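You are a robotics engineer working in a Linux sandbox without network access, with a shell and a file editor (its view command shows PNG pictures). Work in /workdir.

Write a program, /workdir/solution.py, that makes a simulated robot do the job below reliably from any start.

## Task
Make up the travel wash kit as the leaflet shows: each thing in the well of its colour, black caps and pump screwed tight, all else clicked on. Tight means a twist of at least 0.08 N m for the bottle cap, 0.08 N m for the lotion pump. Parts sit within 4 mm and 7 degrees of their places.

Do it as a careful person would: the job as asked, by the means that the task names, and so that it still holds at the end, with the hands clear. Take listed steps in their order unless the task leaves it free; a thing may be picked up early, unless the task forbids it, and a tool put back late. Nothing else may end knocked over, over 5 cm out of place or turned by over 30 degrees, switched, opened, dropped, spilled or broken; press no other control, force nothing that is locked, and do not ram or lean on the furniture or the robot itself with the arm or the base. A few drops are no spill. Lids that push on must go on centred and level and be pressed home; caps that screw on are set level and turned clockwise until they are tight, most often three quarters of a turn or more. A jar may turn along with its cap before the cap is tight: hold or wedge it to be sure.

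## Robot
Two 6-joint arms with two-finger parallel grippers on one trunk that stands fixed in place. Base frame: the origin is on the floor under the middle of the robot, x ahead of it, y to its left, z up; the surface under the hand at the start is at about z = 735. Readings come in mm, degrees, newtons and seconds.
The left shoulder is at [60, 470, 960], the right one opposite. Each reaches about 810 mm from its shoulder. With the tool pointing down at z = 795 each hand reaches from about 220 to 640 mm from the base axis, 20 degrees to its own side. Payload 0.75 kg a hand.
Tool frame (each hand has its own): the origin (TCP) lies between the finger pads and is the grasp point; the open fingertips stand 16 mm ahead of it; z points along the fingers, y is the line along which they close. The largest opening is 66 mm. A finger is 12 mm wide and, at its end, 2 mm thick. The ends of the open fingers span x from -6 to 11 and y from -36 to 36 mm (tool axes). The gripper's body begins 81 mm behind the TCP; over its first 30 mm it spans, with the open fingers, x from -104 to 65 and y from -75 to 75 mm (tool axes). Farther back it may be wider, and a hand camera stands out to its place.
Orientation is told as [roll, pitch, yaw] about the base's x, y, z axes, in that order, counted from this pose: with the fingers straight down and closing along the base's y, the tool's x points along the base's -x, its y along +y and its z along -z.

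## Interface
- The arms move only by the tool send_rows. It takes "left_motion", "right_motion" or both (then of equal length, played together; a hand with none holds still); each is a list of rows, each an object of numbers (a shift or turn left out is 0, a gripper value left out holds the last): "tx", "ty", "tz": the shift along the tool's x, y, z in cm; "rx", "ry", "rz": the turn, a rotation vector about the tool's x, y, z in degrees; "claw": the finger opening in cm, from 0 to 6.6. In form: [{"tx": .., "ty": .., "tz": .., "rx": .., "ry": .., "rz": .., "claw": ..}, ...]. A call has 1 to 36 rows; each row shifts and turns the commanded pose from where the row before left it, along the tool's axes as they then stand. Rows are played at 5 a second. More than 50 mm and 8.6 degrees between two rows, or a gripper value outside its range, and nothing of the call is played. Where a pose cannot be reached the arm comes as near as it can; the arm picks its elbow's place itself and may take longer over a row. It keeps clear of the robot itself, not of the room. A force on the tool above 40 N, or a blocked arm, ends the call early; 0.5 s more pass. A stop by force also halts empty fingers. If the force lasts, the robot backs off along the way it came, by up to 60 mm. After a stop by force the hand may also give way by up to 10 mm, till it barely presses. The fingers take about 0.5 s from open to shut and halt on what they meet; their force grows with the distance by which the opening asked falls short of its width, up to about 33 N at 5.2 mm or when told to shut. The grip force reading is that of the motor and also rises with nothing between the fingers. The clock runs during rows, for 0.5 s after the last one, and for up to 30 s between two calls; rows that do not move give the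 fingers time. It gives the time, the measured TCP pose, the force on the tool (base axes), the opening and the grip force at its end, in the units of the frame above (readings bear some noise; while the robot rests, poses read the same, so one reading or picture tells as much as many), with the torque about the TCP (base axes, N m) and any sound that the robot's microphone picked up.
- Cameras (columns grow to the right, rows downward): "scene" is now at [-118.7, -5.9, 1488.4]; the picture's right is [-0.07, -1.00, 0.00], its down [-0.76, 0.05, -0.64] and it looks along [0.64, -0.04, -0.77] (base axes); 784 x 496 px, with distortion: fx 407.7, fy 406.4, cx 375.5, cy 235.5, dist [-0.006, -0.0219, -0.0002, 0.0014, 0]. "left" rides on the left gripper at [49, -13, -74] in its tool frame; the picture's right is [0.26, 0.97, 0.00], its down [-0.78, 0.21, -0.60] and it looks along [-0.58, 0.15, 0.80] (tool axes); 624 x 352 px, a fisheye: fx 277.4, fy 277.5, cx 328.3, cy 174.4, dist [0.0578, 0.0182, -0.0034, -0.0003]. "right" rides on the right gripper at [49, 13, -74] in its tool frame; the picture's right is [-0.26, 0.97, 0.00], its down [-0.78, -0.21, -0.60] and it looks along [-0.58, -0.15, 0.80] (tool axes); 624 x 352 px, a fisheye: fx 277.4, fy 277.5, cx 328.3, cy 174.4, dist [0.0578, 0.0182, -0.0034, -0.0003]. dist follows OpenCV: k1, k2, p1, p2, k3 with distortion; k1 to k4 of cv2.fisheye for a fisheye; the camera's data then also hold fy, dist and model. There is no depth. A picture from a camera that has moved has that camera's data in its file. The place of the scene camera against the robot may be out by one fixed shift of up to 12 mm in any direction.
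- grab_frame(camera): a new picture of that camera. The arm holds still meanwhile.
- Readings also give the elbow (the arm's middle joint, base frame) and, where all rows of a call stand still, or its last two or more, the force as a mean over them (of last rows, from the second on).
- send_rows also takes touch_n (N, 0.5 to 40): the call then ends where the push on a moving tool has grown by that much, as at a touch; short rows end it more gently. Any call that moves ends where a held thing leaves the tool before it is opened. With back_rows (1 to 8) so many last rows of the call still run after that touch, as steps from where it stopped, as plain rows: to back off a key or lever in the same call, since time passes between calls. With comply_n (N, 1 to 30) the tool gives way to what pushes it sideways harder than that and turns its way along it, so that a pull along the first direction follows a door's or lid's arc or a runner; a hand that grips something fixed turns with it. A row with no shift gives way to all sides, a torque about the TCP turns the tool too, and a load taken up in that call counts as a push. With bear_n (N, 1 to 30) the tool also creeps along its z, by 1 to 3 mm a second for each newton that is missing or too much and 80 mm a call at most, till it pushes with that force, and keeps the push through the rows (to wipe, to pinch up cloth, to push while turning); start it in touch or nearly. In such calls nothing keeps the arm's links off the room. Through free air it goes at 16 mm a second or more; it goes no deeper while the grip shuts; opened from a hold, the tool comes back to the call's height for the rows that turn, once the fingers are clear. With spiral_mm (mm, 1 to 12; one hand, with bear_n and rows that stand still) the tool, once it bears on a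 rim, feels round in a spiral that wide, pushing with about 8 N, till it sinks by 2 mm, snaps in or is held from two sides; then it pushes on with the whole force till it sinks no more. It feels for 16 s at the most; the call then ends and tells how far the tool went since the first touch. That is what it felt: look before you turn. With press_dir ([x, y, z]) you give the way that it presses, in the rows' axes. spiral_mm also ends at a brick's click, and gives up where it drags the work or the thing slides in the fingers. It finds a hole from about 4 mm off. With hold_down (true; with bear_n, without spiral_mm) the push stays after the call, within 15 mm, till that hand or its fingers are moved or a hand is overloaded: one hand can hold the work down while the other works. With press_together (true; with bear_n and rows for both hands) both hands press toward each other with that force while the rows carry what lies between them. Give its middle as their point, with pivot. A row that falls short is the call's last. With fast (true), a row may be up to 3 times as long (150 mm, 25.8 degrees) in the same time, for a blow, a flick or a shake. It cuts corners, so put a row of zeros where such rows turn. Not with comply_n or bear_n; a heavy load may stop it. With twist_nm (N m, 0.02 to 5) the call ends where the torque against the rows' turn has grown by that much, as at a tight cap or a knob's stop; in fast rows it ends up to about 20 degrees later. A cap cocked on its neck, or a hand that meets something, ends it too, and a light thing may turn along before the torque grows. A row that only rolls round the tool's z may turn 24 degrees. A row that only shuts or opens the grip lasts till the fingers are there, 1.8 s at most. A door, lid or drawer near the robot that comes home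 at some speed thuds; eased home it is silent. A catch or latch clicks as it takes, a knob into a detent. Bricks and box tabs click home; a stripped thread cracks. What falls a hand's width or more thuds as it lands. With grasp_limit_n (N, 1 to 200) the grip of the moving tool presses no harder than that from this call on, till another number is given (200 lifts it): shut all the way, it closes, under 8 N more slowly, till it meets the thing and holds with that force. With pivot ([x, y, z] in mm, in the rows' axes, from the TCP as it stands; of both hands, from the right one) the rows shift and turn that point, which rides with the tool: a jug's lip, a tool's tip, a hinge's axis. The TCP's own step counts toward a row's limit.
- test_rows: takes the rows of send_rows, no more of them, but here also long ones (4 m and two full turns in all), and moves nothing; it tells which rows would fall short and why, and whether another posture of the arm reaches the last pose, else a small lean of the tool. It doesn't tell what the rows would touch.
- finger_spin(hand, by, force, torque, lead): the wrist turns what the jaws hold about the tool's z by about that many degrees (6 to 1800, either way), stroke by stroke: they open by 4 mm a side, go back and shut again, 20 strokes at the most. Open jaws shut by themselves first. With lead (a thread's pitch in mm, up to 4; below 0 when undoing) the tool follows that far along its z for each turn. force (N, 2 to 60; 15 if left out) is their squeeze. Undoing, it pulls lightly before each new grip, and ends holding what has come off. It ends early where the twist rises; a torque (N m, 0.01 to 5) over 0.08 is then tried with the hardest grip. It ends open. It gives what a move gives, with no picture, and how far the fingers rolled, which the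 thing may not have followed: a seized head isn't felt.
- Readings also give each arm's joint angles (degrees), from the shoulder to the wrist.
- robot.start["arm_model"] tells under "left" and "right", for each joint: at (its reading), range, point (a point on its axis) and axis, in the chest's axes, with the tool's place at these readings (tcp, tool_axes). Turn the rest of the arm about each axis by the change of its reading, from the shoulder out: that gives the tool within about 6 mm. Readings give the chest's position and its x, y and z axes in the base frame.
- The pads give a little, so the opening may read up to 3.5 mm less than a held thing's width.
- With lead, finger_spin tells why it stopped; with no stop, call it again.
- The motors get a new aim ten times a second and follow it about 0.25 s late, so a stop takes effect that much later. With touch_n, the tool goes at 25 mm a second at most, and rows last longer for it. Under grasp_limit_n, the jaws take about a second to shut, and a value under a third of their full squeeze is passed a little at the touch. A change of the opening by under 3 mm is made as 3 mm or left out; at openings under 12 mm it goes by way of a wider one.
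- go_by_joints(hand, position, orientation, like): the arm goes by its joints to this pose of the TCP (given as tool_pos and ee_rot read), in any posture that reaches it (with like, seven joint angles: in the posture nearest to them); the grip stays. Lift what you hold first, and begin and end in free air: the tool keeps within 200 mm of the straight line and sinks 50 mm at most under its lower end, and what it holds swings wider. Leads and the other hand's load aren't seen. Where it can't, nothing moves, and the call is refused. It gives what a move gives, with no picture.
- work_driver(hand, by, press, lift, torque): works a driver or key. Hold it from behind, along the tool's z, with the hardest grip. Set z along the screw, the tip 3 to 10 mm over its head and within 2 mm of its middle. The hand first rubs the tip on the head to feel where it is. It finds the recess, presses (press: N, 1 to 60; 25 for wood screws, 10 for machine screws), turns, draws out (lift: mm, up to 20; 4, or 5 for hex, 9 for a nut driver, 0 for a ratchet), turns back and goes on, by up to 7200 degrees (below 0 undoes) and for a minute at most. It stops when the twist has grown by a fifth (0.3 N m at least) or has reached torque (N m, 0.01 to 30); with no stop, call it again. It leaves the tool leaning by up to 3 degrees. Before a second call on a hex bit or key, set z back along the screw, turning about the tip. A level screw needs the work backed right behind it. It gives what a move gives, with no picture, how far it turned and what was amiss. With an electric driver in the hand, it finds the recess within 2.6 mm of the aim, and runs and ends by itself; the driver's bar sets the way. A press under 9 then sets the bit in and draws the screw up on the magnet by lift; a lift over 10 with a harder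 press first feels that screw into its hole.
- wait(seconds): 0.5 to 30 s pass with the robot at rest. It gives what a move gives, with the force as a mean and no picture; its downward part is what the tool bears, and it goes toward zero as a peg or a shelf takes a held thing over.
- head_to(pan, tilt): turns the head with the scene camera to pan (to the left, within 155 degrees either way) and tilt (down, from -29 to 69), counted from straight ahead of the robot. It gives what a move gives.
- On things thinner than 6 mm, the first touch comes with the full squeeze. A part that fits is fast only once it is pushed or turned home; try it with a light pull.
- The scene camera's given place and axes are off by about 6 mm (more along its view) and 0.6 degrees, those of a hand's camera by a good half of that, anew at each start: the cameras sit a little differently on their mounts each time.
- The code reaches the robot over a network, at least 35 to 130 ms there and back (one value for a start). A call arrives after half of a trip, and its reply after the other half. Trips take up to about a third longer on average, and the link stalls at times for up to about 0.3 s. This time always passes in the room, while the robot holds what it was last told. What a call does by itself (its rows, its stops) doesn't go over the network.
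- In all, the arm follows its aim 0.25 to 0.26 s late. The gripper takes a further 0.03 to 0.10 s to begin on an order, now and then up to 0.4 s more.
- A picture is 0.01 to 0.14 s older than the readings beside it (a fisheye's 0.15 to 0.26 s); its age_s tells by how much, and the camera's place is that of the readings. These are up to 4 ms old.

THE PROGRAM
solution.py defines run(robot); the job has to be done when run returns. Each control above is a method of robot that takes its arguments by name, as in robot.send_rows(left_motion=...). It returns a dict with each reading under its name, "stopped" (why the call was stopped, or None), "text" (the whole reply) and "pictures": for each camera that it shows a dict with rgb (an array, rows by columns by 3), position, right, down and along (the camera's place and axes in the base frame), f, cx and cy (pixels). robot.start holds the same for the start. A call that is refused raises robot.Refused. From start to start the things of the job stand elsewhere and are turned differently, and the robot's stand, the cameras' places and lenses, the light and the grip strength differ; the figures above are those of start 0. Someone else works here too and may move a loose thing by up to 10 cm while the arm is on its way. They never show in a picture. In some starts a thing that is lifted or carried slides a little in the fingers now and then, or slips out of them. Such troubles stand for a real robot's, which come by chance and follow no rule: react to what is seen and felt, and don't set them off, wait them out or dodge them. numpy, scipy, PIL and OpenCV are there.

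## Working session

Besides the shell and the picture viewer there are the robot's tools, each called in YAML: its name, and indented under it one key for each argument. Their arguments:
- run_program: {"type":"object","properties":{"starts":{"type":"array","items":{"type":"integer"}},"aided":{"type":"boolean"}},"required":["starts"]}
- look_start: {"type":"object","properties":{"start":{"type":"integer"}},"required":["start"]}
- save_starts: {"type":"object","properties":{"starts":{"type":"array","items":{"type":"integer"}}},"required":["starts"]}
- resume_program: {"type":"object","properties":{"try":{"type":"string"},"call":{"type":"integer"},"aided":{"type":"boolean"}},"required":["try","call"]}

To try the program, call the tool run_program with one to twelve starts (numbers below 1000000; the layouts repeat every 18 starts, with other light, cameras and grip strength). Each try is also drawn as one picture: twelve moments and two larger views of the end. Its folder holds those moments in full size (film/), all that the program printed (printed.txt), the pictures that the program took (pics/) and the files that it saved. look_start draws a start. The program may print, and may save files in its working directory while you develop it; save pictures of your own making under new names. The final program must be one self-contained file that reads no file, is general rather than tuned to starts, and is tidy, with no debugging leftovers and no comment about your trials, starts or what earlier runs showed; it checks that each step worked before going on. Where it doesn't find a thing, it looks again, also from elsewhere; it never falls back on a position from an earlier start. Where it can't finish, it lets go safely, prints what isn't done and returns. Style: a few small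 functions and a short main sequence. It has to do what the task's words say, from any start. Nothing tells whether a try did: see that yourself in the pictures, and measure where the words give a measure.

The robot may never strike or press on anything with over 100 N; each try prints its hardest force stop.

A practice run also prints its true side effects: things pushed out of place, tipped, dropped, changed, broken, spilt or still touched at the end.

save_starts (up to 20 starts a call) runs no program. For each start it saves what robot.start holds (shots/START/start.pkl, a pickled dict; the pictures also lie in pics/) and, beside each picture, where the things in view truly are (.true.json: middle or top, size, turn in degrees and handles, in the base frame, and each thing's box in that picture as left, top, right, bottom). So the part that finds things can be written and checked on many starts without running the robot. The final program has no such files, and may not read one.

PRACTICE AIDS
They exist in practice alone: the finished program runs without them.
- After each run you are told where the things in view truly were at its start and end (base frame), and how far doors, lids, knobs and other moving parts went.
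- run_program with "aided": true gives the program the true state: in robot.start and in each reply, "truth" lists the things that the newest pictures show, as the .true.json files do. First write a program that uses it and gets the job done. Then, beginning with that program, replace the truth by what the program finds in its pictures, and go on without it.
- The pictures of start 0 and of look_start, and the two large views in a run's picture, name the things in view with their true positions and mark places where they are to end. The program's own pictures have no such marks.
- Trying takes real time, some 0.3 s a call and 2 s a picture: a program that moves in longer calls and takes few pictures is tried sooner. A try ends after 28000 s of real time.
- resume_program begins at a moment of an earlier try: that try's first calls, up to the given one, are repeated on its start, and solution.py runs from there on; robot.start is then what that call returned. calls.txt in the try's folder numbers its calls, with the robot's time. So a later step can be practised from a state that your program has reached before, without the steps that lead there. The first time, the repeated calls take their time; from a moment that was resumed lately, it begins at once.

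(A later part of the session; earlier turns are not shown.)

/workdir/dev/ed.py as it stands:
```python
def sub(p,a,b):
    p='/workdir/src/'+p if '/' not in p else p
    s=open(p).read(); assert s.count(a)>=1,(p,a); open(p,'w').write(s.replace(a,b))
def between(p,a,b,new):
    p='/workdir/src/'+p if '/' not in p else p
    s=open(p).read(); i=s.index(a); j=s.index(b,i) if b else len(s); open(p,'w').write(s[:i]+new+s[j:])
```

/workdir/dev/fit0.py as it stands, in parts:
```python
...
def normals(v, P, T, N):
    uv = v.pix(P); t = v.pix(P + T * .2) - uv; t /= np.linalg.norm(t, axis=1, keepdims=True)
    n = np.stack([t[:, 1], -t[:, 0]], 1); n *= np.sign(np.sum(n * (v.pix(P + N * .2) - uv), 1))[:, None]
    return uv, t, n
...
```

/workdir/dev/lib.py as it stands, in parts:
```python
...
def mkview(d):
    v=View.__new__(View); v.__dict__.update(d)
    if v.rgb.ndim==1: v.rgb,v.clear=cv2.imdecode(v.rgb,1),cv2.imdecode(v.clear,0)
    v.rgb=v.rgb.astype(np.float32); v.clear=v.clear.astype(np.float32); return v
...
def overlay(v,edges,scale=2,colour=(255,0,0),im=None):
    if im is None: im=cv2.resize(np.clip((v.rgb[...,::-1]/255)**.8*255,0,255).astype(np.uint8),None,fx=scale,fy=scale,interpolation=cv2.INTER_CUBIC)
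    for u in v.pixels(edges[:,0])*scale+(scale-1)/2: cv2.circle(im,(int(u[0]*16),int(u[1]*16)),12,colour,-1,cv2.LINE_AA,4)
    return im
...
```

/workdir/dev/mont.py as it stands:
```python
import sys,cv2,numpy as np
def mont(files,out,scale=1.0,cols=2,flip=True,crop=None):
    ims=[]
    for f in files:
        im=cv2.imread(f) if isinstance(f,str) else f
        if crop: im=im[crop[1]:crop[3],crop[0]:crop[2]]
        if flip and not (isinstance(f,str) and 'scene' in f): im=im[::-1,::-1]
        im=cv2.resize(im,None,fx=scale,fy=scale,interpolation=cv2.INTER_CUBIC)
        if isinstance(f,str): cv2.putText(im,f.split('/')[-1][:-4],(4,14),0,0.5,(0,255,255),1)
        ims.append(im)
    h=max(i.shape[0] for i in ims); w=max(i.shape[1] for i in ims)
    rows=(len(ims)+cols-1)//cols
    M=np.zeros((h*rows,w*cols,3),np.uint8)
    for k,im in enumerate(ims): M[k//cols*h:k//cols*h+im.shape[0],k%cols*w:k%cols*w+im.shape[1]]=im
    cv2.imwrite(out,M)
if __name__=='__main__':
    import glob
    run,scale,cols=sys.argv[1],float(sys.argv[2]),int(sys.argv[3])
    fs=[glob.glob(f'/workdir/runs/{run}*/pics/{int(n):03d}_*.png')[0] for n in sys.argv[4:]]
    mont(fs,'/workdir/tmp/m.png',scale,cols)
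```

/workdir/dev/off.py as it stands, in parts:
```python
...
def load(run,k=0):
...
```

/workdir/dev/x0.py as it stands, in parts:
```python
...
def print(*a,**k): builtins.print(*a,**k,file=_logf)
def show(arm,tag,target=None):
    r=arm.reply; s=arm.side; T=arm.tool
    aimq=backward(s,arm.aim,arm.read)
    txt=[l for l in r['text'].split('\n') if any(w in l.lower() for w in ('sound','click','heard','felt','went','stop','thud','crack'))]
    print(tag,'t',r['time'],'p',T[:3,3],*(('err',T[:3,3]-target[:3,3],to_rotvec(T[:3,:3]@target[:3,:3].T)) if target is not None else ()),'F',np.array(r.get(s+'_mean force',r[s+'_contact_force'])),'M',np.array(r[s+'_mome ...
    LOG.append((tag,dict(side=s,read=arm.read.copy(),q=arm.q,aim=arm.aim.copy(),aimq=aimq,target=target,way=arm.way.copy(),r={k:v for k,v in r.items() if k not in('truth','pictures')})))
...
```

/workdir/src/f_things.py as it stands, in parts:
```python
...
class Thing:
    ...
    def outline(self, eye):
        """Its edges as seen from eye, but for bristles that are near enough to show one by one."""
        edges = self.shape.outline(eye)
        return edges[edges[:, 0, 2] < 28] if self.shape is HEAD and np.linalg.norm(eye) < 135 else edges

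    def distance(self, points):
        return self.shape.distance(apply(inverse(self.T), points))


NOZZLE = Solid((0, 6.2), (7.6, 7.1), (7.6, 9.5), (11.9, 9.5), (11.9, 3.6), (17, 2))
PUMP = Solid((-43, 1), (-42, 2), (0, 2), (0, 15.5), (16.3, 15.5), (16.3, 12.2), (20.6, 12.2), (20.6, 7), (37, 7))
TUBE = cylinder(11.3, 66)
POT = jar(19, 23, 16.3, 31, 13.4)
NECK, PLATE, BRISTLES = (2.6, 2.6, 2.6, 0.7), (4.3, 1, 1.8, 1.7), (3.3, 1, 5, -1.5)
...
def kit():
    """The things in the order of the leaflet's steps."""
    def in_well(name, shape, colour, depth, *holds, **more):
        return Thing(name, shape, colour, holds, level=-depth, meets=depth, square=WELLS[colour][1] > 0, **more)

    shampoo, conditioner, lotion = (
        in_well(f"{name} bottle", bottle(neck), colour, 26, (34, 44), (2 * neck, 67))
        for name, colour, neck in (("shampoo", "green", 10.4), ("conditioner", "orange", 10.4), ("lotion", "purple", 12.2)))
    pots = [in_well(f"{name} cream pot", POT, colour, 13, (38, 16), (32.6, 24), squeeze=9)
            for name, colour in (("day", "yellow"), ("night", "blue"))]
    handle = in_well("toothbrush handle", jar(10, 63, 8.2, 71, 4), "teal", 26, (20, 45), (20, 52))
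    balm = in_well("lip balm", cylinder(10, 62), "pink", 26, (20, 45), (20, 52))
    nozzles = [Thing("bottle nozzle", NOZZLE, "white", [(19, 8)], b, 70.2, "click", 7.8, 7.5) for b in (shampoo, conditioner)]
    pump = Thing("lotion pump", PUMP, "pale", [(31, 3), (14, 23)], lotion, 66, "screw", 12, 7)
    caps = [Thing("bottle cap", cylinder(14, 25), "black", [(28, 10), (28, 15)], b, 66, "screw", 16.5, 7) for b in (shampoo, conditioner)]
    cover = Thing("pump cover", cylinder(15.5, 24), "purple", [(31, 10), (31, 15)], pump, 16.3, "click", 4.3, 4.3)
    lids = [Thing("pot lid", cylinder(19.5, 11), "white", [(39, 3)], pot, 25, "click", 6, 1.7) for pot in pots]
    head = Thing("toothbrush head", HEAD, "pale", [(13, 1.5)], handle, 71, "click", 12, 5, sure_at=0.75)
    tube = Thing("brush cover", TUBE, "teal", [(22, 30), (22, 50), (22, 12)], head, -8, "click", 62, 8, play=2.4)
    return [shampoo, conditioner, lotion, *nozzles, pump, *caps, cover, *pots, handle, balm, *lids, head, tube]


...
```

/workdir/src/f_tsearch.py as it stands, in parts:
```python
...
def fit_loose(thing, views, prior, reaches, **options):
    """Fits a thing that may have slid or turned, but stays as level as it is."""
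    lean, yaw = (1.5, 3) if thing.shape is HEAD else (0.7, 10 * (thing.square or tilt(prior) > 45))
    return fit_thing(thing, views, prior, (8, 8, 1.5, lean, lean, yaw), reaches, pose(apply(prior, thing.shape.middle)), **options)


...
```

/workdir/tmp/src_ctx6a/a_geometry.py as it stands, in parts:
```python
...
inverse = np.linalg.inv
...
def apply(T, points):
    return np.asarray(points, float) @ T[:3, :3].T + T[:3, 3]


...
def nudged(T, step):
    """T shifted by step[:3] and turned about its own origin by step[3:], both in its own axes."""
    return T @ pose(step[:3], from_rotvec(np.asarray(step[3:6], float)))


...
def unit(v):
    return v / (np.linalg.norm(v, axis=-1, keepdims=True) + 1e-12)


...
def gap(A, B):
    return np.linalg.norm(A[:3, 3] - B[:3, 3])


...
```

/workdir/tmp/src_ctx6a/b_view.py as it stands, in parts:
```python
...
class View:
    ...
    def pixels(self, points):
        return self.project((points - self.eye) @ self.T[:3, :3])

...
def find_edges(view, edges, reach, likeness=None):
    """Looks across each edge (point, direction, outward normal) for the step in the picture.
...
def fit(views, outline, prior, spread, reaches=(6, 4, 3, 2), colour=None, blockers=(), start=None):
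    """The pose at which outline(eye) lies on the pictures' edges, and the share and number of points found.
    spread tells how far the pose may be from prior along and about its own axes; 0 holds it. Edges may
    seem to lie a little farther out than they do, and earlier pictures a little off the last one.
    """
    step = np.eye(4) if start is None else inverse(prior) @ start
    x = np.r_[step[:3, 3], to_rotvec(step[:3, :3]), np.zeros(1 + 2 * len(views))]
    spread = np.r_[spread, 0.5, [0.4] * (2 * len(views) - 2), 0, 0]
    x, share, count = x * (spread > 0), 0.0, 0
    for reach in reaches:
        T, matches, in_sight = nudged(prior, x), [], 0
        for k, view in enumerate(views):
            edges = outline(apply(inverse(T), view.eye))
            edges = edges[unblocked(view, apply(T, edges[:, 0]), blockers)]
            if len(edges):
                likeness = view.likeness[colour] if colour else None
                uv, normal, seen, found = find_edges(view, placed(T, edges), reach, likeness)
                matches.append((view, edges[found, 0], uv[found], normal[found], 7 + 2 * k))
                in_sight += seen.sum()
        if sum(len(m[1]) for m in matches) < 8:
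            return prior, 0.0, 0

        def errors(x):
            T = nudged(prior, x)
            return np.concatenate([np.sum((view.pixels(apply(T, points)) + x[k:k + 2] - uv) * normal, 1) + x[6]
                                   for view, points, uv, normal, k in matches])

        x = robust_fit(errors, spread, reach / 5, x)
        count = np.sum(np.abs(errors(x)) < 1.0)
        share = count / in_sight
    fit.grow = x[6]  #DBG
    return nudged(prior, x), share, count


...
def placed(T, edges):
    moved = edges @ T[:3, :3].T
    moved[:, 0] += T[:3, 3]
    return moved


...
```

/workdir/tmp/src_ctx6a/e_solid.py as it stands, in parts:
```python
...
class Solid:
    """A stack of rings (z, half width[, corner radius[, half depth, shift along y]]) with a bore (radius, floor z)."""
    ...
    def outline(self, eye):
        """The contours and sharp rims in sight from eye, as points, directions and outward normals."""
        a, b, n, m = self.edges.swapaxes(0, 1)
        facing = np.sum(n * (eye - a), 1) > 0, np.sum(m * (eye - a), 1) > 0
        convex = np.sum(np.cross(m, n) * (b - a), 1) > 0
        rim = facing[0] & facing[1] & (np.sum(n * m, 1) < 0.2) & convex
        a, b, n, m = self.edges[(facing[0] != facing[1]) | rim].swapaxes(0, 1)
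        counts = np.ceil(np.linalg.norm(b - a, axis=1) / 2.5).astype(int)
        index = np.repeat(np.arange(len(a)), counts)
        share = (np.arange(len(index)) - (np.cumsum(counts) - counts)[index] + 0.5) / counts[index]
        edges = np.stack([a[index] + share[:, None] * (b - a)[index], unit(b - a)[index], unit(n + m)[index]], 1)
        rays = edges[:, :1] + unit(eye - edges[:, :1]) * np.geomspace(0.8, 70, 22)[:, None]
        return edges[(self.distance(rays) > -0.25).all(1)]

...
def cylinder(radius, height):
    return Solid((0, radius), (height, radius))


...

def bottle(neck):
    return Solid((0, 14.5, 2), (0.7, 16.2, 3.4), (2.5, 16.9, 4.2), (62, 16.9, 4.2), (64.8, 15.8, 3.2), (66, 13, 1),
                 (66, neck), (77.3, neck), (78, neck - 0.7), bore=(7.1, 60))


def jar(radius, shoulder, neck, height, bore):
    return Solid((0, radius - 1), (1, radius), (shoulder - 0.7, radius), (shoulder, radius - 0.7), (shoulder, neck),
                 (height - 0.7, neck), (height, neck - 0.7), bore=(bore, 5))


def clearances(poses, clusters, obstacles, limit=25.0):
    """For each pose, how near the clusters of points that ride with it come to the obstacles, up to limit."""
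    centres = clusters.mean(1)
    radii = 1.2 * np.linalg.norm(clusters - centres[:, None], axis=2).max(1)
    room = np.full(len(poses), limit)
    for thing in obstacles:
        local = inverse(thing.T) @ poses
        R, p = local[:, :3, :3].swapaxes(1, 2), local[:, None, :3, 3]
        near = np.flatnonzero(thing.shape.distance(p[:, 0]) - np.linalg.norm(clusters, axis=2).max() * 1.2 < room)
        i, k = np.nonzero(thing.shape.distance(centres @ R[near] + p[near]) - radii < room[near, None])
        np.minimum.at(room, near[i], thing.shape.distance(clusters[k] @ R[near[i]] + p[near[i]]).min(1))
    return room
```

View /workdir/tmp/m.png

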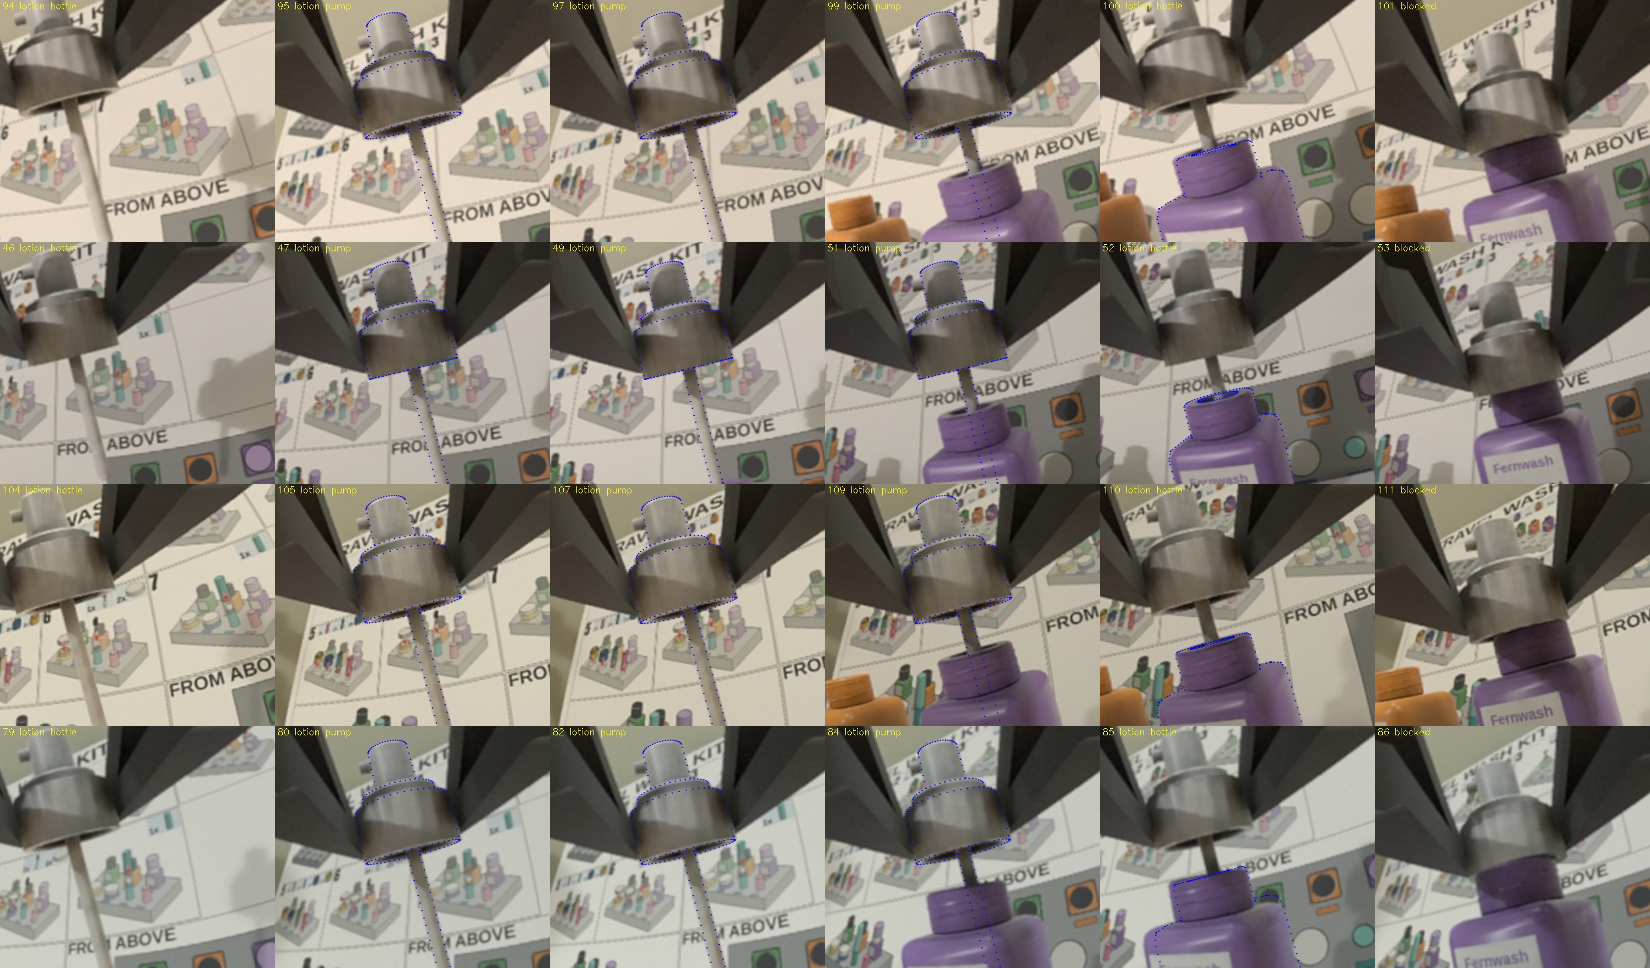

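```bash
cd /workdir
cat > dev/k0.py <<'E'
# collect groups of views per thing -> tmp/groups.pkl
import sys,pickle; sys.path.insert(0,'/workdir/dev')
from lib import *
def groups(pattern='02[45]_start*'):
    G=[]
    for run in sorted(glob.glob('/workdir/runs/'+pattern)):
        try: V,D=pickle.load(open(run+'/views.pkl','rb'))
        except Exception: continue
        cur={}
        for o,(i,name,T) in enumerate(D):
            g=cur.get(name)
            if g and 0<i-g['idx'][-1]<=1 and gap(T,g['T'])<4 and gap(V[i]['T'],V[g['idx'][-1]]['T'])>10: g['idx'].append(i); g['T']=T; g['views'].append(V[i])
            else: cur[name]=g=dict(run=run[-2:],name=name,idx=[i],T=T,views=[V[i]],o=V[i]['n']); G.append(g)
    return G
def crop(v,T,sh,scale=4,half=(45,45),edges=True,outline=None):
    im=overlay(v,placed(T,(outline or sh.outline)(apply(inverse(T),v.eye)))[:10000*edges],scale=scale); c=(v.pixels(apply(T,sh.middle))*scale).astype(int)
    hx,hy=int(half[0]*scale),int(half[1]*scale); c=np.clip(c,0,[im.shape[1]-1,im.shape[0]-1])
    return cv2.copyMakeBorder(im,hy,hy,hx,hx,0)[c[1]:c[1]+2*hy,c[0]:c[0]+2*hx][::-1,::-1].copy()
if __name__=='__main__':
    G=groups(); print(collections.Counter((g['name'],len(g['idx'])) for g in G if len(g['idx'])>1))
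    pics=[]
    for name in sys.argv[1].split(','):
        for g in [g for g in G if name in g['name'] and len(g['idx'])==3][::int(sys.argv[2])][:6]:
            th=[t for t in kit() if t.name==g['name']][0]; h=float(sys.argv[3])
            pics.append(crop(mkview(g['views'][-1]),g['T'],th.shape,int(140/h),(h,h),edges=len(pics)%2))
    mont(pics,'/workdir/tmp/m.png',1,6,flip=False)
E
python3 dev/k0.py nozzle 1 35; cp tmp/m.png tmp/m1.png; python3 dev/k0.py 'lotion pump,bottle cap,pump cover,pot lid' 1 70 >/dev/null; python3 -c "
import cv2,numpy as np
a,b=cv2.imread('/workdir/tmp/m1.png'),cv2.imread('/workdir/tmp/m.png'); cv2.imwrite('/workdir/tmp/m.png',np.vstack([a,b]))"
```

```text
Counter({('lotion bottle', 2): 14, ('bottle cap', 3): 14, ('night cream pot', 3): 14, ('toothbrush handle', 3): 13, ('day cream pot', 3): 11, ('conditioner bottle', 4): 10, ('lotion bottle', 3): 10, ('lip balm', 3): 10, ('lotion pump', 3): 9, ('lotion pump', 2): 9, ('lotion bottle', 4): 8, ('bottle nozzle', 3): 8, ('pot lid', 3): 7, ('shampoo bottle', 4): 6, ('shampoo bottle', 3): 6, ('shampoo bottle', 2): 6, ('conditioner bottle', 2): 6, ('bottle cap', 2): 5, ('bottle cap', 5): 4, ('conditioner bottle', 3): 3, ('pump cover', 3): 3, ('toothbrush head', 3): 3, ('toothbrush handle', 5): 3, ('toothbrush head', 5): 3, ('brush cover', 4): 2, ('lotion pump', 5): 2, ('lotion pump', 4): 2, ('bottle nozzle', 2): 1, ('day cream pot', 2): 1, ('pump cover', 15): 1, ('brush cover', 3): 1, ('toothbrush handle', 2): 1, ('bottle cap', 4): 1, ('toothbrush head', 2): 1})
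```

View /workdir/tmp/m.png

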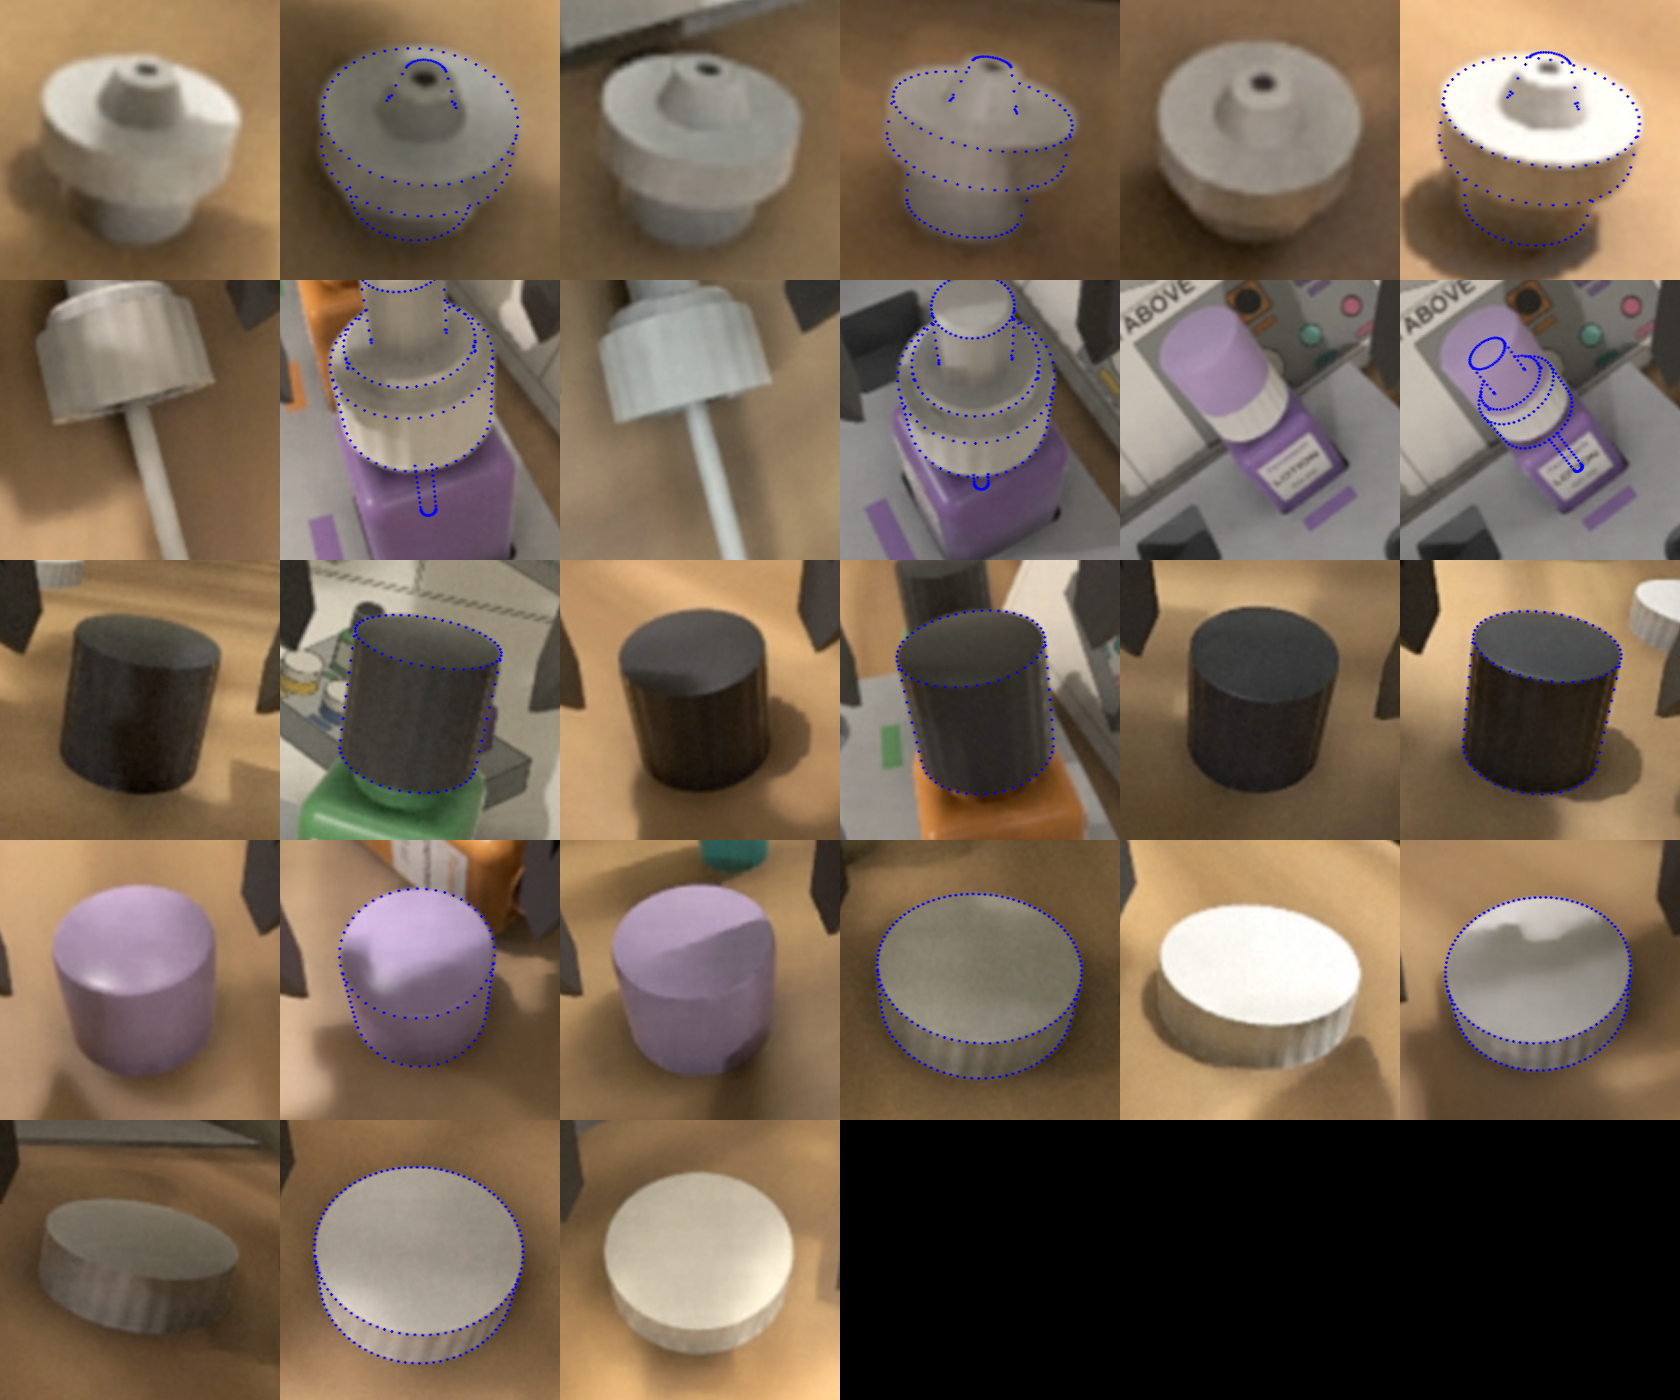

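```bash
cd /workdir && cat > dev/k1.py <<'E'
import sys,pickle; sys.path.insert(0,'/workdir/dev')
from k0 import *
def rbox(h,r,top,rb):
    A=np.radians([90,60,30,0])
    return [(rb-rb*np.sin(a),h-rb+rb*np.cos(a),max(r-rb+rb*np.cos(a),.2)) for a in A]+[(top-r+r*np.sin(a),h-r+r*np.cos(a),max(r*np.cos(a),.2)) for a in A[::-1]]
M={'bottle':(['shampoo bottle','conditioner bottle'],dict(h=17,r=5,rb=4,top=66,n=10.4,H=78,c=.7,b=7.1),lambda p:Solid(*rbox(p['h'],p['r'],p['top'],p['rb']),(p['top'],p['n']),(p['H']-p['c'],p['n']),(p['H'],p['n']-p['c']),bore=(p['b'],60))),
'lotion':(['lotion bottle'],dict(h=17,r=5,rb=4,top=66,n=12,H=78,c=.7,b=7.1),lambda p:Solid(*rbox(p['h'],p['r'],p['top'],p['rb']),(p['top'],p['n']),(p['H']-p['c'],p['n']),(p['H'],p['n']-p['c']),bore=(p['b'],60))),
'nozzle':(['bottle nozzle'],dict(r0=6.2,z0=1.5,r1=6.9,z1=8,R=9.5,z2=12,s0=4.2,s1=2.4,z3=17),lambda p:Solid((0,p['r0']),(p['z0'],p['r1']),(p['z1'],p['r1']),(p['z1'],p['R']),(p['z2'],p['R']),(p['z2'],p['s0']),(p['z3'],p['s1']),bore=(1,12))),
'pump':(['lotion pump'],dict(z0=-43,t=2,R=15.5,z1=16.3,r1=12.2,z2=20.6,r2=7,z3=37),lambda p:Solid((p['z0'],1),(p['z0']+1,p['t']),(0,p['t']),(0,p['R']),(p['z1'],p['R']),(p['z1'],p['r1']),(p['z2'],p['r1']),(p['z2'],p['r2']),(p['z3'],p['r2']))),
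'tube':(['brush cover'],dict(r=11.3,z=66),lambda p:cylinder(p['r'],p['z'])),
'cap':(['bottle cap'],dict(r=14,z=25),lambda p:cylinder(p['r'],p['z'])),
'cover':(['pump cover'],dict(r=15.5,z=24),lambda p:cylinder(p['r'],p['z'])),
'lid':(['pot lid'],dict(r=19.5,z=11),lambda p:cylinder(p['r'],p['z'])),
'balm':(['lip balm'],dict(r=10,z=62,c=.5,c2=.5),lambda p:Solid((0,p['r']-p['c']),(p['c'],p['r']),(p['z']-p['c2'],p['r']),(p['z'],p['r']-p['c2']))),
'pot':(['day cream pot','night cream pot'],dict(r=19,z=23,n=16.3,zH=31,b=13.4,c=1,c2=.7,c3=.7),lambda p:Solid((0,p['r']-p['c']),(p['c'],p['r']),(p['z']-p['c2'],p['r']),(p['z'],p['r']-p['c2']),(p['z'],p['n']),(p['zH']-p['c3'],p['n']),(p['zH'],p['n']-p['c3']),bore=(p['b'],5))),
'handle':(['toothbrush handle'],dict(r=10,z=63,n=8.2,zH=71,b=4,c=1,c2=.7,c3=.7),lambda p:Solid((0,p['r']-p['c']),(p['c'],p['r']),(p['z']-p['c2'],p['r']),(p['z'],p['r']-p['c2']),(p['z'],p['n']),(p['zH']-p['c3'],p['n']),(p['zH'],p['n']-p['c3']),bore=(p['b'],5))),
}
GG=groups()
for key in sys.argv[1:]:
    names,p,solid=M[key]
    G=[g for g in GG if g['name'] in names and 3<=len(g['idx'])<=4 and g['T'][2,3]<(753 if key in('pump','tube') else 739)]
    G=G[::max(1,len(G)//7)][:8]
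    for g in G: g['v']=[mkview(v) for v in g['views'][-3:]]
    def score(p,refit=False,show=False):
        sh=solid(p); tot=0; out=[]
        for g in G:
            T,share,n=fit(g['v'],sh.outline,g['T'],(3,3,3,1,1,3*(key in('bottle','lotion'))),(6,4,3,2) if refit else (3,))
            if refit: g['T']=T
            out.append((round(share,2),round(fit.grow,1),round(T[2,3],1)))
            e=[]
            for v in g['v']:
                E=placed(T,sh.outline(apply(inverse(T),v.eye))); uv,nr,seen,found=find_edges(v,E,4)
                e.append((np.exp(-.5*(np.sum((v.pixels(E[:,0])-uv)*nr,1)/SIG)**2)*found)[seen])
            tot+=np.concatenate(e).mean()
        if show: print('  ',np.array(out).T.tolist())
        return tot/len(G)
    for step,SIG in ((1,1.3),(.5,.9),(.3,.7)):
        score(p,True); best=score(p)
        for k in p:
            d=step*(1 if k[0] in 'zHt' and k!='t' else .5)
            for sg in (1,-1):
                while (q:=p|{k:p[k]+sg*d})[k]*p[k]>0.01 and (s:=score(q))>best+1e-3: best,p=s,q
    print(key,len(G),round(best,3),{k:round(v,1) for k,v in p.items()},flush=True); score(p,True,True)
E
(OMP_NUM_THREADS=1 timeout 560 python3 dev/k1.py bottle nozzle tube cap cover lid > tmp/k1a.txt 2>&1 &  OMP_NUM_THREADS=1 timeout 560 python3 dev/k1.py lotion pump balm pot handle > tmp/k1b.txt 2>&1; wait); cat tmp/k1a.txt tmp/k1b.txt
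```

```text
bottle 7 0.623 {'h': 17, 'r': 5, 'rb': 4.5, 'top': 66, 'n': 9.9, 'H': 78, 'c': 0.2, 'b': 7.1}
   [[0.81, 0.84, 0.88, 0.86, 0.89, 0.8, 0.87], [-0.2, 0.2, -0.1, -0.0, 0.1, -0.1, -0.1], [735.3, 733.2, 734.5, 733.8, 733.2, 735.0, 735.2]]
nozzle 8 0.759 {'r0': 6.0, 'z0': 1.3, 'r1': 6.9, 'z1': 7.5, 'R': 9.7, 'z2': 13, 's0': 5.2, 's1': 0.9, 'z3': 17}
   [[0.93, 0.94, 0.92, 0.95, 0.95, 0.96, 0.97, 0.93], [0.1, 0.1, -0.1, -0.1, 0.1, -0.1, 0.0, 0.1], [735.5, 735.6, 735.0, 734.7, 735.6, 733.9, 736.9, 736.7]]
tube 3 0.814 {'r': 11.3, 'z': 66.5}
   [[0.99, 0.99, 0.89], [0.0, 0.0, -0.0], [746.4, 746.3, 745.3]]
cap 8 0.794 {'r': 13.8, 'z': 24.7}
   [[0.97, 0.97, 0.96, 0.98, 0.98, 0.97, 0.97, 0.97], [0.0, -0.0, 0.2, -0.0, 0.0, 0.2, -0.0, -0.1], [734.1, 734.2, 735.0, 735.4, 733.4, 736.3, 736.3, 736.2]]
cover 3 0.759 {'r': 15.2, 'z': 23.7}
   [[0.96, 0.9, 0.91], [-0.2, -0.1, -0.1], [735.2, 733.8, 734.5]]
lid 7 0.814 {'r': 19.4, 'z': 11}
   [[0.99, 0.92, 0.98, 0.96, 0.98, 0.97, 0.98], [-0.1, -0.0, -0.0, -0.1, -0.0, -0.1, -0.2], [734.8, 735.1, 734.5, 734.9, 733.2, 734.4, 735.7]]
lotion 7 0.686 {'h': 17, 'r': 5, 'rb': 4, 'top': 66, 'n': 12, 'H': 78, 'c': 0.2, 'b': 7.1}
   [[0.88, 0.9, 0.94, 0.92, 0.93, 0.93, 0.81], [-0.1, -0.2, -0.1, 0.0, -0.0, -0.1, -0.1], [734.6, 734.6, 734.3, 731.8, 733.7, 733.8, 735.1]]
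pump 4 0.735 {'z0': -43.1, 't': 2, 'R': 15.7, 'z1': 16.3, 'r1': 12.3, 'z2': 20.6, 'r2': 7, 'z3': 36.5}
   [[0.94, 0.9, 0.9, 0.9], [0.2, -0.0, 0.1, -0.2], [747.8, 749.0, 747.4, 750.3]]
balm 8 0.799 {'r': 10.1, 'z': 61.5, 'c': 2.0, 'c2': 1.4}
   [[0.94, 0.97, 0.97, 0.98, 0.93, 0.91, 0.93, 0.93], [-0.1, 0.2, 0.2, 0.2, 0.0, 0.1, 0.0, 0.2], [733.7, 735.0, 735.3, 735.2, 734.9, 734.8, 736.0, 735.3]]
pot 8 0.713 {'r': 19, 'z': 25.3, 'n': 16.3, 'zH': 31, 'b': 13.4, 'c': 1.8, 'c2': 1.2, 'c3': 0.7}
   [[0.94, 0.93, 0.94, 0.91, 0.96, 0.91, 0.87, 0.84], [-0.0, -0.2, -0.1, -0.1, -0.1, -0.0, -0.2, -0.2], [734.4, 734.8, 733.9, 733.6, 731.7, 734.4, 734.6, 734.1]]
handle 8 0.786 {'r': 9.8, 'z': 65.8, 'n': 7.9, 'zH': 71, 'b': 4.1, 'c': 0.5, 'c2': 0.7, 'c3': 0.3}
   [[0.99, 0.95, 0.98, 0.95, 0.95, 0.95, 0.93, 0.94], [-0.1, 0.0, -0.0, 0.0, -0.1, -0.0, -0.1, -0.2], [735.4, 734.6, 734.8, 734.5, 734.7, 734.6, 734.4, 734.5]]
```

```bash
cd /workdir && cp -r src tmp/src_ctx7a && cat dev/ed.py && python3 - <<'E'
import sys; sys.path.insert(0,'dev')
from ed import *
between('e_solid','def bottle(neck)','def clearances','''def bottle(neck):
    fillet = [(5 - 5 * np.sin(a), 12 + 5 * np.cos(a), 5 * np.cos(a)) for a in np.radians([87, 60, 30, 0])]
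    return Solid(*fillet, *[(66 - z, *rest) for z, *rest in fillet[::-1]], (66, neck), (78, neck), bore=(7.1, 60))


def jar(radius, bevel, shoulder, neck, height, bore):
    return Solid((0, radius - bevel), (bevel, radius), (shoulder - bevel, radius), (shoulder, radius - bevel),
                 (shoulder, neck), (height - 0.5, neck), (height, neck - 0.5), bore=(bore, 5))


''')
sub('e_solid','''        rays = edges[:, :1] + unit(eye - edges[:, :1]) * np.geomspace(0.8, 70, 22)[:, None]
        return edges[(self.distance(rays) > -0.25).all(1)]''','''        rays = unit(eye - edges[:, :1]) * np.geomspace(0.8, 70, 22)[:, None]
        edges[(self.distance(edges[:, :1] - rays) < -0.25).any(1), 2] *= 0.25
        return edges[(self.distance(edges[:, :1] + rays) > -0.25).all(1)]''')
sub('e_solid','''as points, directions and outward normals."""''','''as points, directions and outward normals.

        The normals are short where an edge lies in front of the solid itself, and so may not show.
        """''')
sub('b_view','T, matches, in_sight = nudged(prior, x), [], 0','T, matches, weights, in_sight = nudged(prior, x), [], [], 0')
sub('b_view','''                in_sight += seen.sum()
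        if sum(len(m[1]) for m in matches) < 8:''','''                weights.extend(np.linalg.norm(edges[found, 2], axis=1))
                in_sight += np.linalg.norm(edges[seen, 2], axis=1).sum()
        if len(weights) < 8:''')
sub('b_view','''        count = np.sum(np.abs(errors(x)) < 1.0)
        share = count / in_sight''','''        agree = np.abs(errors(x)) < 1.0
        share, count = agree @ weights / in_sight, agree.sum()''')
sub('f_things','NOZZLE = Solid((0, 6.2), (7.6, 7.1), (7.6, 9.5), (11.9, 9.5), (11.9, 3.6), (17, 2))','NOZZLE = Solid((0, 6), (1.3, 6.9), (7.5, 6.9), (7.5, 9.7), (12.8, 9.7), (12.8, 4.2), (17, 2.2), bore=(1, 12))')
sub('f_things','(0, 15.5), (16.3, 15.5), (16.3, 12.2), (20.6, 12.2), (20.6, 7), (37, 7))','(0, 15.6), (16.3, 15.6), (16.3, 12.3), (20.6, 12.3), (20.6, 7), (36.5, 7))')
sub('f_things','cylinder(11.3, 66)','cylinder(11.3, 66.5)')
sub('f_things','jar(19, 23, 16.3, 31, 13.4)','jar(19, 1.5, 25.3, 16.3, 31, 13.4)')
sub('f_things','jar(10, 63, 8.2, 71, 4)','jar(9.9, 0.6, 65.6, 8, 71, 4.1)')
sub('f_things','cylinder(10, 62)','Solid((0, 8.3), (1.7, 10), (60, 10), (61.6, 8.5))')
sub('f_things','(("shampoo", "green", 10.4), ("conditioner", "orange", 10.4), ("lotion", "purple", 12.2))','(("shampoo", "green", 10), ("conditioner", "orange", 10), ("lotion", "purple", 12))')
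sub('f_things','cylinder(14, 25)','cylinder(13.9, 24.8)')
sub('f_things','cylinder(15.5, 24)','cylinder(15.4, 23.9)')
sub('f_things','b, 70.2, "click", 7.8, 7.5','b, 70.5, "click", 7.5, 7')
sub('f_things','head, -8, "click", 62, 8, play=2.4','head, -5.7, "click", 61, 7, play=2.4')
E
cat > dev/k2.py <<'E'
import sys; sys.path.insert(0,'/workdir/dev')
from k0 import *
G=groups('025*'); pics=[]
for g in [g for g in G if 'nozzle' in g['name'] and g['T'][2,3]<740]:
    th=[t for t in kit() if t.name==g['name']][0]; out=[]
    for v in map(mkview,g['views']):
        f=fit_loose(th,[v],g['T'],(8,6,4,3,2)); out.append((round(f[1],2),int(f[2])))
    print(g['run'],g['o'],np.array(out).T.tolist(),f[0][:3,3]); pics.append(crop(v,f[0],th.shape,4,(32,32)))
mont(pics[:24],'/workdir/tmp/m.png',.8,8,flip=False)
E
python3 dev/k2.py
```

```text
def sub(p,a,b):
    p='/workdir/src/'+p if '/' not in p else p
    s=open(p).read(); assert s.count(a)>=1,(p,a); open(p,'w').write(s.replace(a,b))
def between(p,a,b,new):
    p='/workdir/src/'+p if '/' not in p else p
    s=open(p).read(); i=s.index(a); j=s.index(b,i) if b else len(s); open(p,'w').write(s[:i]+new+s[j:])
47 76 [[0.65, 0.83, 0.83], [86.0, 111.0, 111.0]] [369.74 -23.54 735.58]
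47 86 [[0.45, 0.46], [59.0, 60.0]] [339.15 -44.9  735.1 ]
47 88 [[0.59], [75.0]] [337.98 -48.27 735.15]
48 38 [[0.59, 0.65, 0.84], [73.0, 84.0, 109.0]] [395.96 360.46 737.86]
48 48 [[0.71, 0.85, 0.89], [93.0, 113.0, 118.0]] [572.84 206.55 735.69]
49 31 [[0.89, 0.95, 0.9], [119.0, 125.0, 118.0]] [513.21  49.38 734.45]
50 36 [[0.88, 0.73, 0.89], [107.0, 89.0, 110.0]] [321.94 -17.48 738.73]
50 46 [[0.77, 0.84, 0.85], [103.0, 112.0, 113.0]] [271.85 327.25 734.23]
50 71 [[0.57], [73.0]] [268.88 333.05 734.1 ]
50 72 [[0.38], [49.0]] [268.94 333.18 735.32]
52 65 [[0.67], [84.0]] [577.23 362.17 736.19]
52 66 [[0.16], [21.0]] [582.93 358.81 734.88]
52 67 [[0.7, 0.71, 0.72], [90.0, 92.0, 93.0]] [644.05 213.97 738.26]
52 70 [[0.61, 0.68, 0.74], [79.0, 88.0, 96.0]] [648.93 301.68 738.35]
52 96 [[0.35], [45.0]] [600.55 131.13 733.75]
52 97 [[0.27], [36.0]] [661.98 308.17 735.53]
52 98 [[0.36], [46.0]] [599.96 132.27 734.21]Traceback (most recent call last):
  File "<stdin>", line 3, in <module>
  File "/workdir/dev/ed.py", line 6, in between
    s=open(p).read(); i=s.index(a); j=s.index(b,i) if b else len(s); open(p,'w').write(s[:i]+new+s[j:])
      ~~~~^^^
FileNotFoundError: [Errno 2] No such file or directory: '/workdir/src/e_solid'
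```

View /workdir/tmp/m.png

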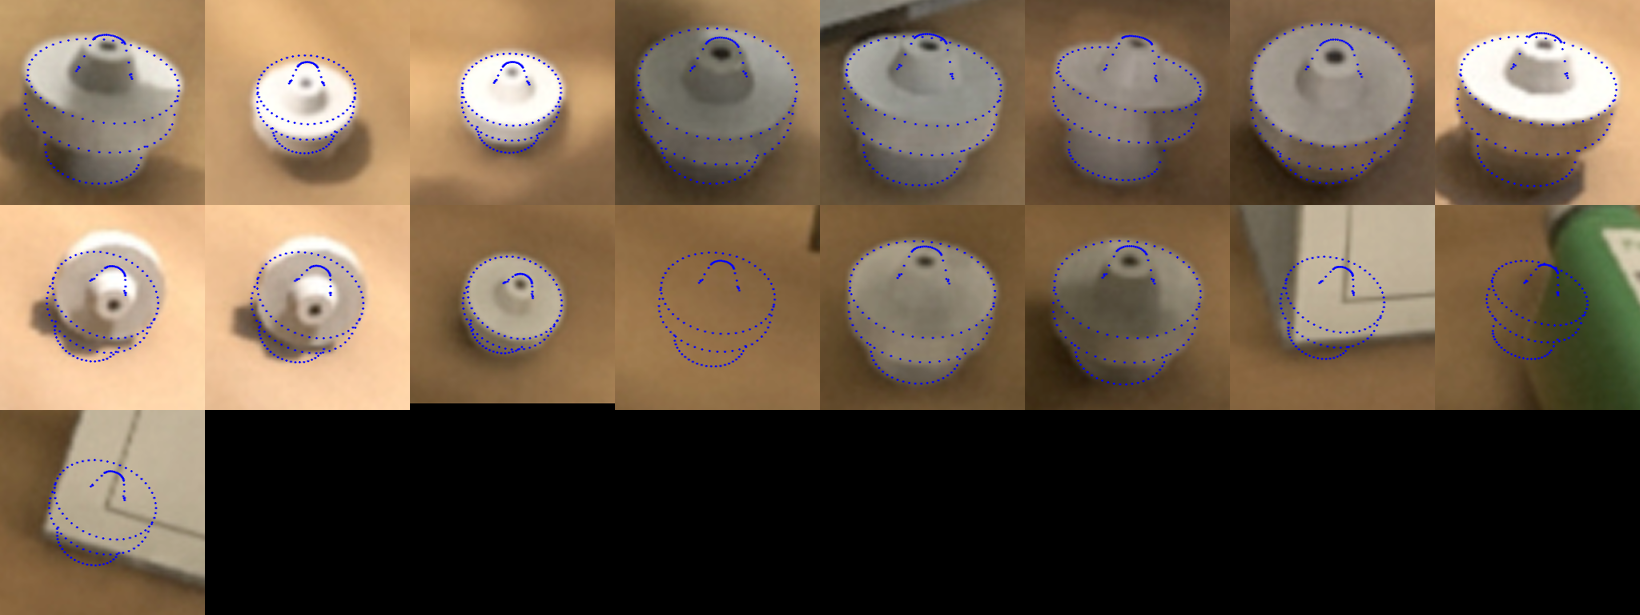

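```bash
cd /workdir && sed -i "s#p='/workdir/src/'+p if '/' not in p else p#p='/workdir/src/'+p.removesuffix('.py')+'.py' if '/' not in p else p#" dev/ed.py && python3 - <<'E'
import sys; sys.path.insert(0,'dev')
from ed import *
between('e_solid','def bottle(neck)','def clearances','''def bottle(neck):
    fillet = [(5 - 5 * np.sin(a), 12 + 5 * np.cos(a), 5 * np.cos(a)) for a in np.radians([87, 60, 30, 0])]
    return Solid(*fillet, *[(66 - z, *rest) for z, *rest in fillet[::-1]], (66, neck), (78, neck), bore=(7.1, 60))


def jar(radius, bevel, shoulder, neck, height, bore):
    return Solid((0, radius - bevel), (bevel, radius), (shoulder - bevel, radius), (shoulder, radius - bevel),
                 (shoulder, neck), (height - 0.5, neck), (height, neck - 0.5), bore=(bore, 5))


''')
sub('e_solid','''        rays = edges[:, :1] + unit(eye - edges[:, :1]) * np.geomspace(0.8, 70, 22)[:, None]
        return edges[(self.distance(rays) > -0.25).all(1)]''','''        rays = unit(eye - edges[:, :1]) * np.geomspace(0.8, 70, 22)[:, None]
        edges[(self.distance(edges[:, :1] - rays) < -0.25).any(1), 2] *= 0.25
        return edges[(self.distance(edges[:, :1] + rays) > -0.25).all(1)]''')
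sub('e_solid','''as points, directions and outward normals."""''','''as points, directions and outward normals.

        The normals are short where an edge lies in front of the solid itself, and so may not show.
        """''')
sub('b_view','T, matches, in_sight = nudged(prior, x), [], 0','T, matches, weights, in_sight = nudged(prior, x), [], [], 0')
sub('b_view','''                in_sight += seen.sum()
        if sum(len(m[1]) for m in matches) < 8:''','''                weights.extend(np.linalg.norm(edges[found, 2], axis=1))
                in_sight += np.linalg.norm(edges[seen, 2], axis=1).sum()
        if len(weights) < 8:''')
sub('b_view','''        count = np.sum(np.abs(errors(x)) < 1.0)
        share = count / in_sight''','''        agree = np.abs(errors(x)) < 1.0
        share, count = agree @ weights / in_sight, agree.sum()''')
sub('f_things','NOZZLE = Solid((0, 6.2), (7.6, 7.1), (7.6, 9.5), (11.9, 9.5), (11.9, 3.6), (17, 2))','NOZZLE = Solid((0, 6), (1.3, 6.9), (7.5, 6.9), (7.5, 9.7), (12.8, 9.7), (12.8, 4.2), (17, 2.2), bore=(1, 12))')
sub('f_things','(0, 15.5), (16.3, 15.5), (16.3, 12.2), (20.6, 12.2), (20.6, 7), (37, 7))','(0, 15.6), (16.3, 15.6), (16.3, 12.3), (20.6, 12.3), (20.6, 7), (36.5, 7))')
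sub('f_things','cylinder(11.3, 66)','cylinder(11.3, 66.5)')
sub('f_things','jar(19, 23, 16.3, 31, 13.4)','jar(19, 1.5, 25.3, 16.3, 31, 13.4)')
sub('f_things','jar(10, 63, 8.2, 71, 4)','jar(9.9, 0.6, 65.6, 8, 71, 4.1)')
sub('f_things','cylinder(10, 62)','Solid((0, 8.3), (1.7, 10), (60, 10), (61.6, 8.5))')
sub('f_things','(("shampoo", "green", 10.4), ("conditioner", "orange", 10.4), ("lotion", "purple", 12.2))','(("shampoo", "green", 10), ("conditioner", "orange", 10), ("lotion", "purple", 12))')
sub('f_things','cylinder(14, 25)','cylinder(13.9, 24.8)')
sub('f_things','cylinder(15.5, 24)','cylinder(15.4, 23.9)')
sub('f_things','b, 70.2, "click", 7.8, 7.5','b, 70.5, "click", 7.5, 7')
sub('f_things','head, -8, "click", 62, 8, play=2.4','head, -5.7, "click", 61, 7, play=2.4')
E
python3 dev/k2.py
```

```text
47 76 [[0.8, 0.9, 0.77], [141.0, 150.0, 150.0]] [369.79 -23.16 735.26]
47 86 [[0.38, 0.35], [68.0, 70.0]] [338.88 -45.51 736.37]
47 88 [[0.71], [130.0]] [337.3  -48.27 735.17]
48 38 [[0.78, 0.82, 0.95], [130.0, 139.0, 164.0]] [396.58 361.63 735.98]
48 48 [[0.92, 0.93, 0.92], [155.0, 153.0, 157.0]] [572.69 206.72 735.28]
49 31 [[0.9, 0.92, 0.89], [151.0, 165.0, 160.0]] [511.7  49.6 734.8]
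50 36 [[0.86, 0.9, 0.91], [140.0, 138.0, 143.0]] [323.02 -18.56 736.27]
50 46 [[0.91, 0.92, 0.79], [151.0, 156.0, 156.0]] [271.9  327.27 733.71]
50 71 [[0.54], [88.0]] [266.21 332.29 732.84]
50 72 [[0.55], [86.0]] [267.13 332.35 733.38]
52 65 [[0.89], [139.0]] [576.56 362.25 736.5 ]
52 66 [[0.14], [27.0]] [583.33 359.4  734.93]
52 67 [[0.89, 0.93, 0.93], [143.0, 148.0, 147.0]] [645.36 213.8  736.41]
52 70 [[0.82, 0.87, 0.94], [133.0, 142.0, 154.0]] [650.01 301.55 736.71]
52 96 [[0.32], [71.0]] [601.92 129.7  733.35]
52 97 [[0.26], [53.0]] [661.74 307.88 735.36]
52 98 [[0.46], [87.0]] [601.24 131.73 733.31]
```

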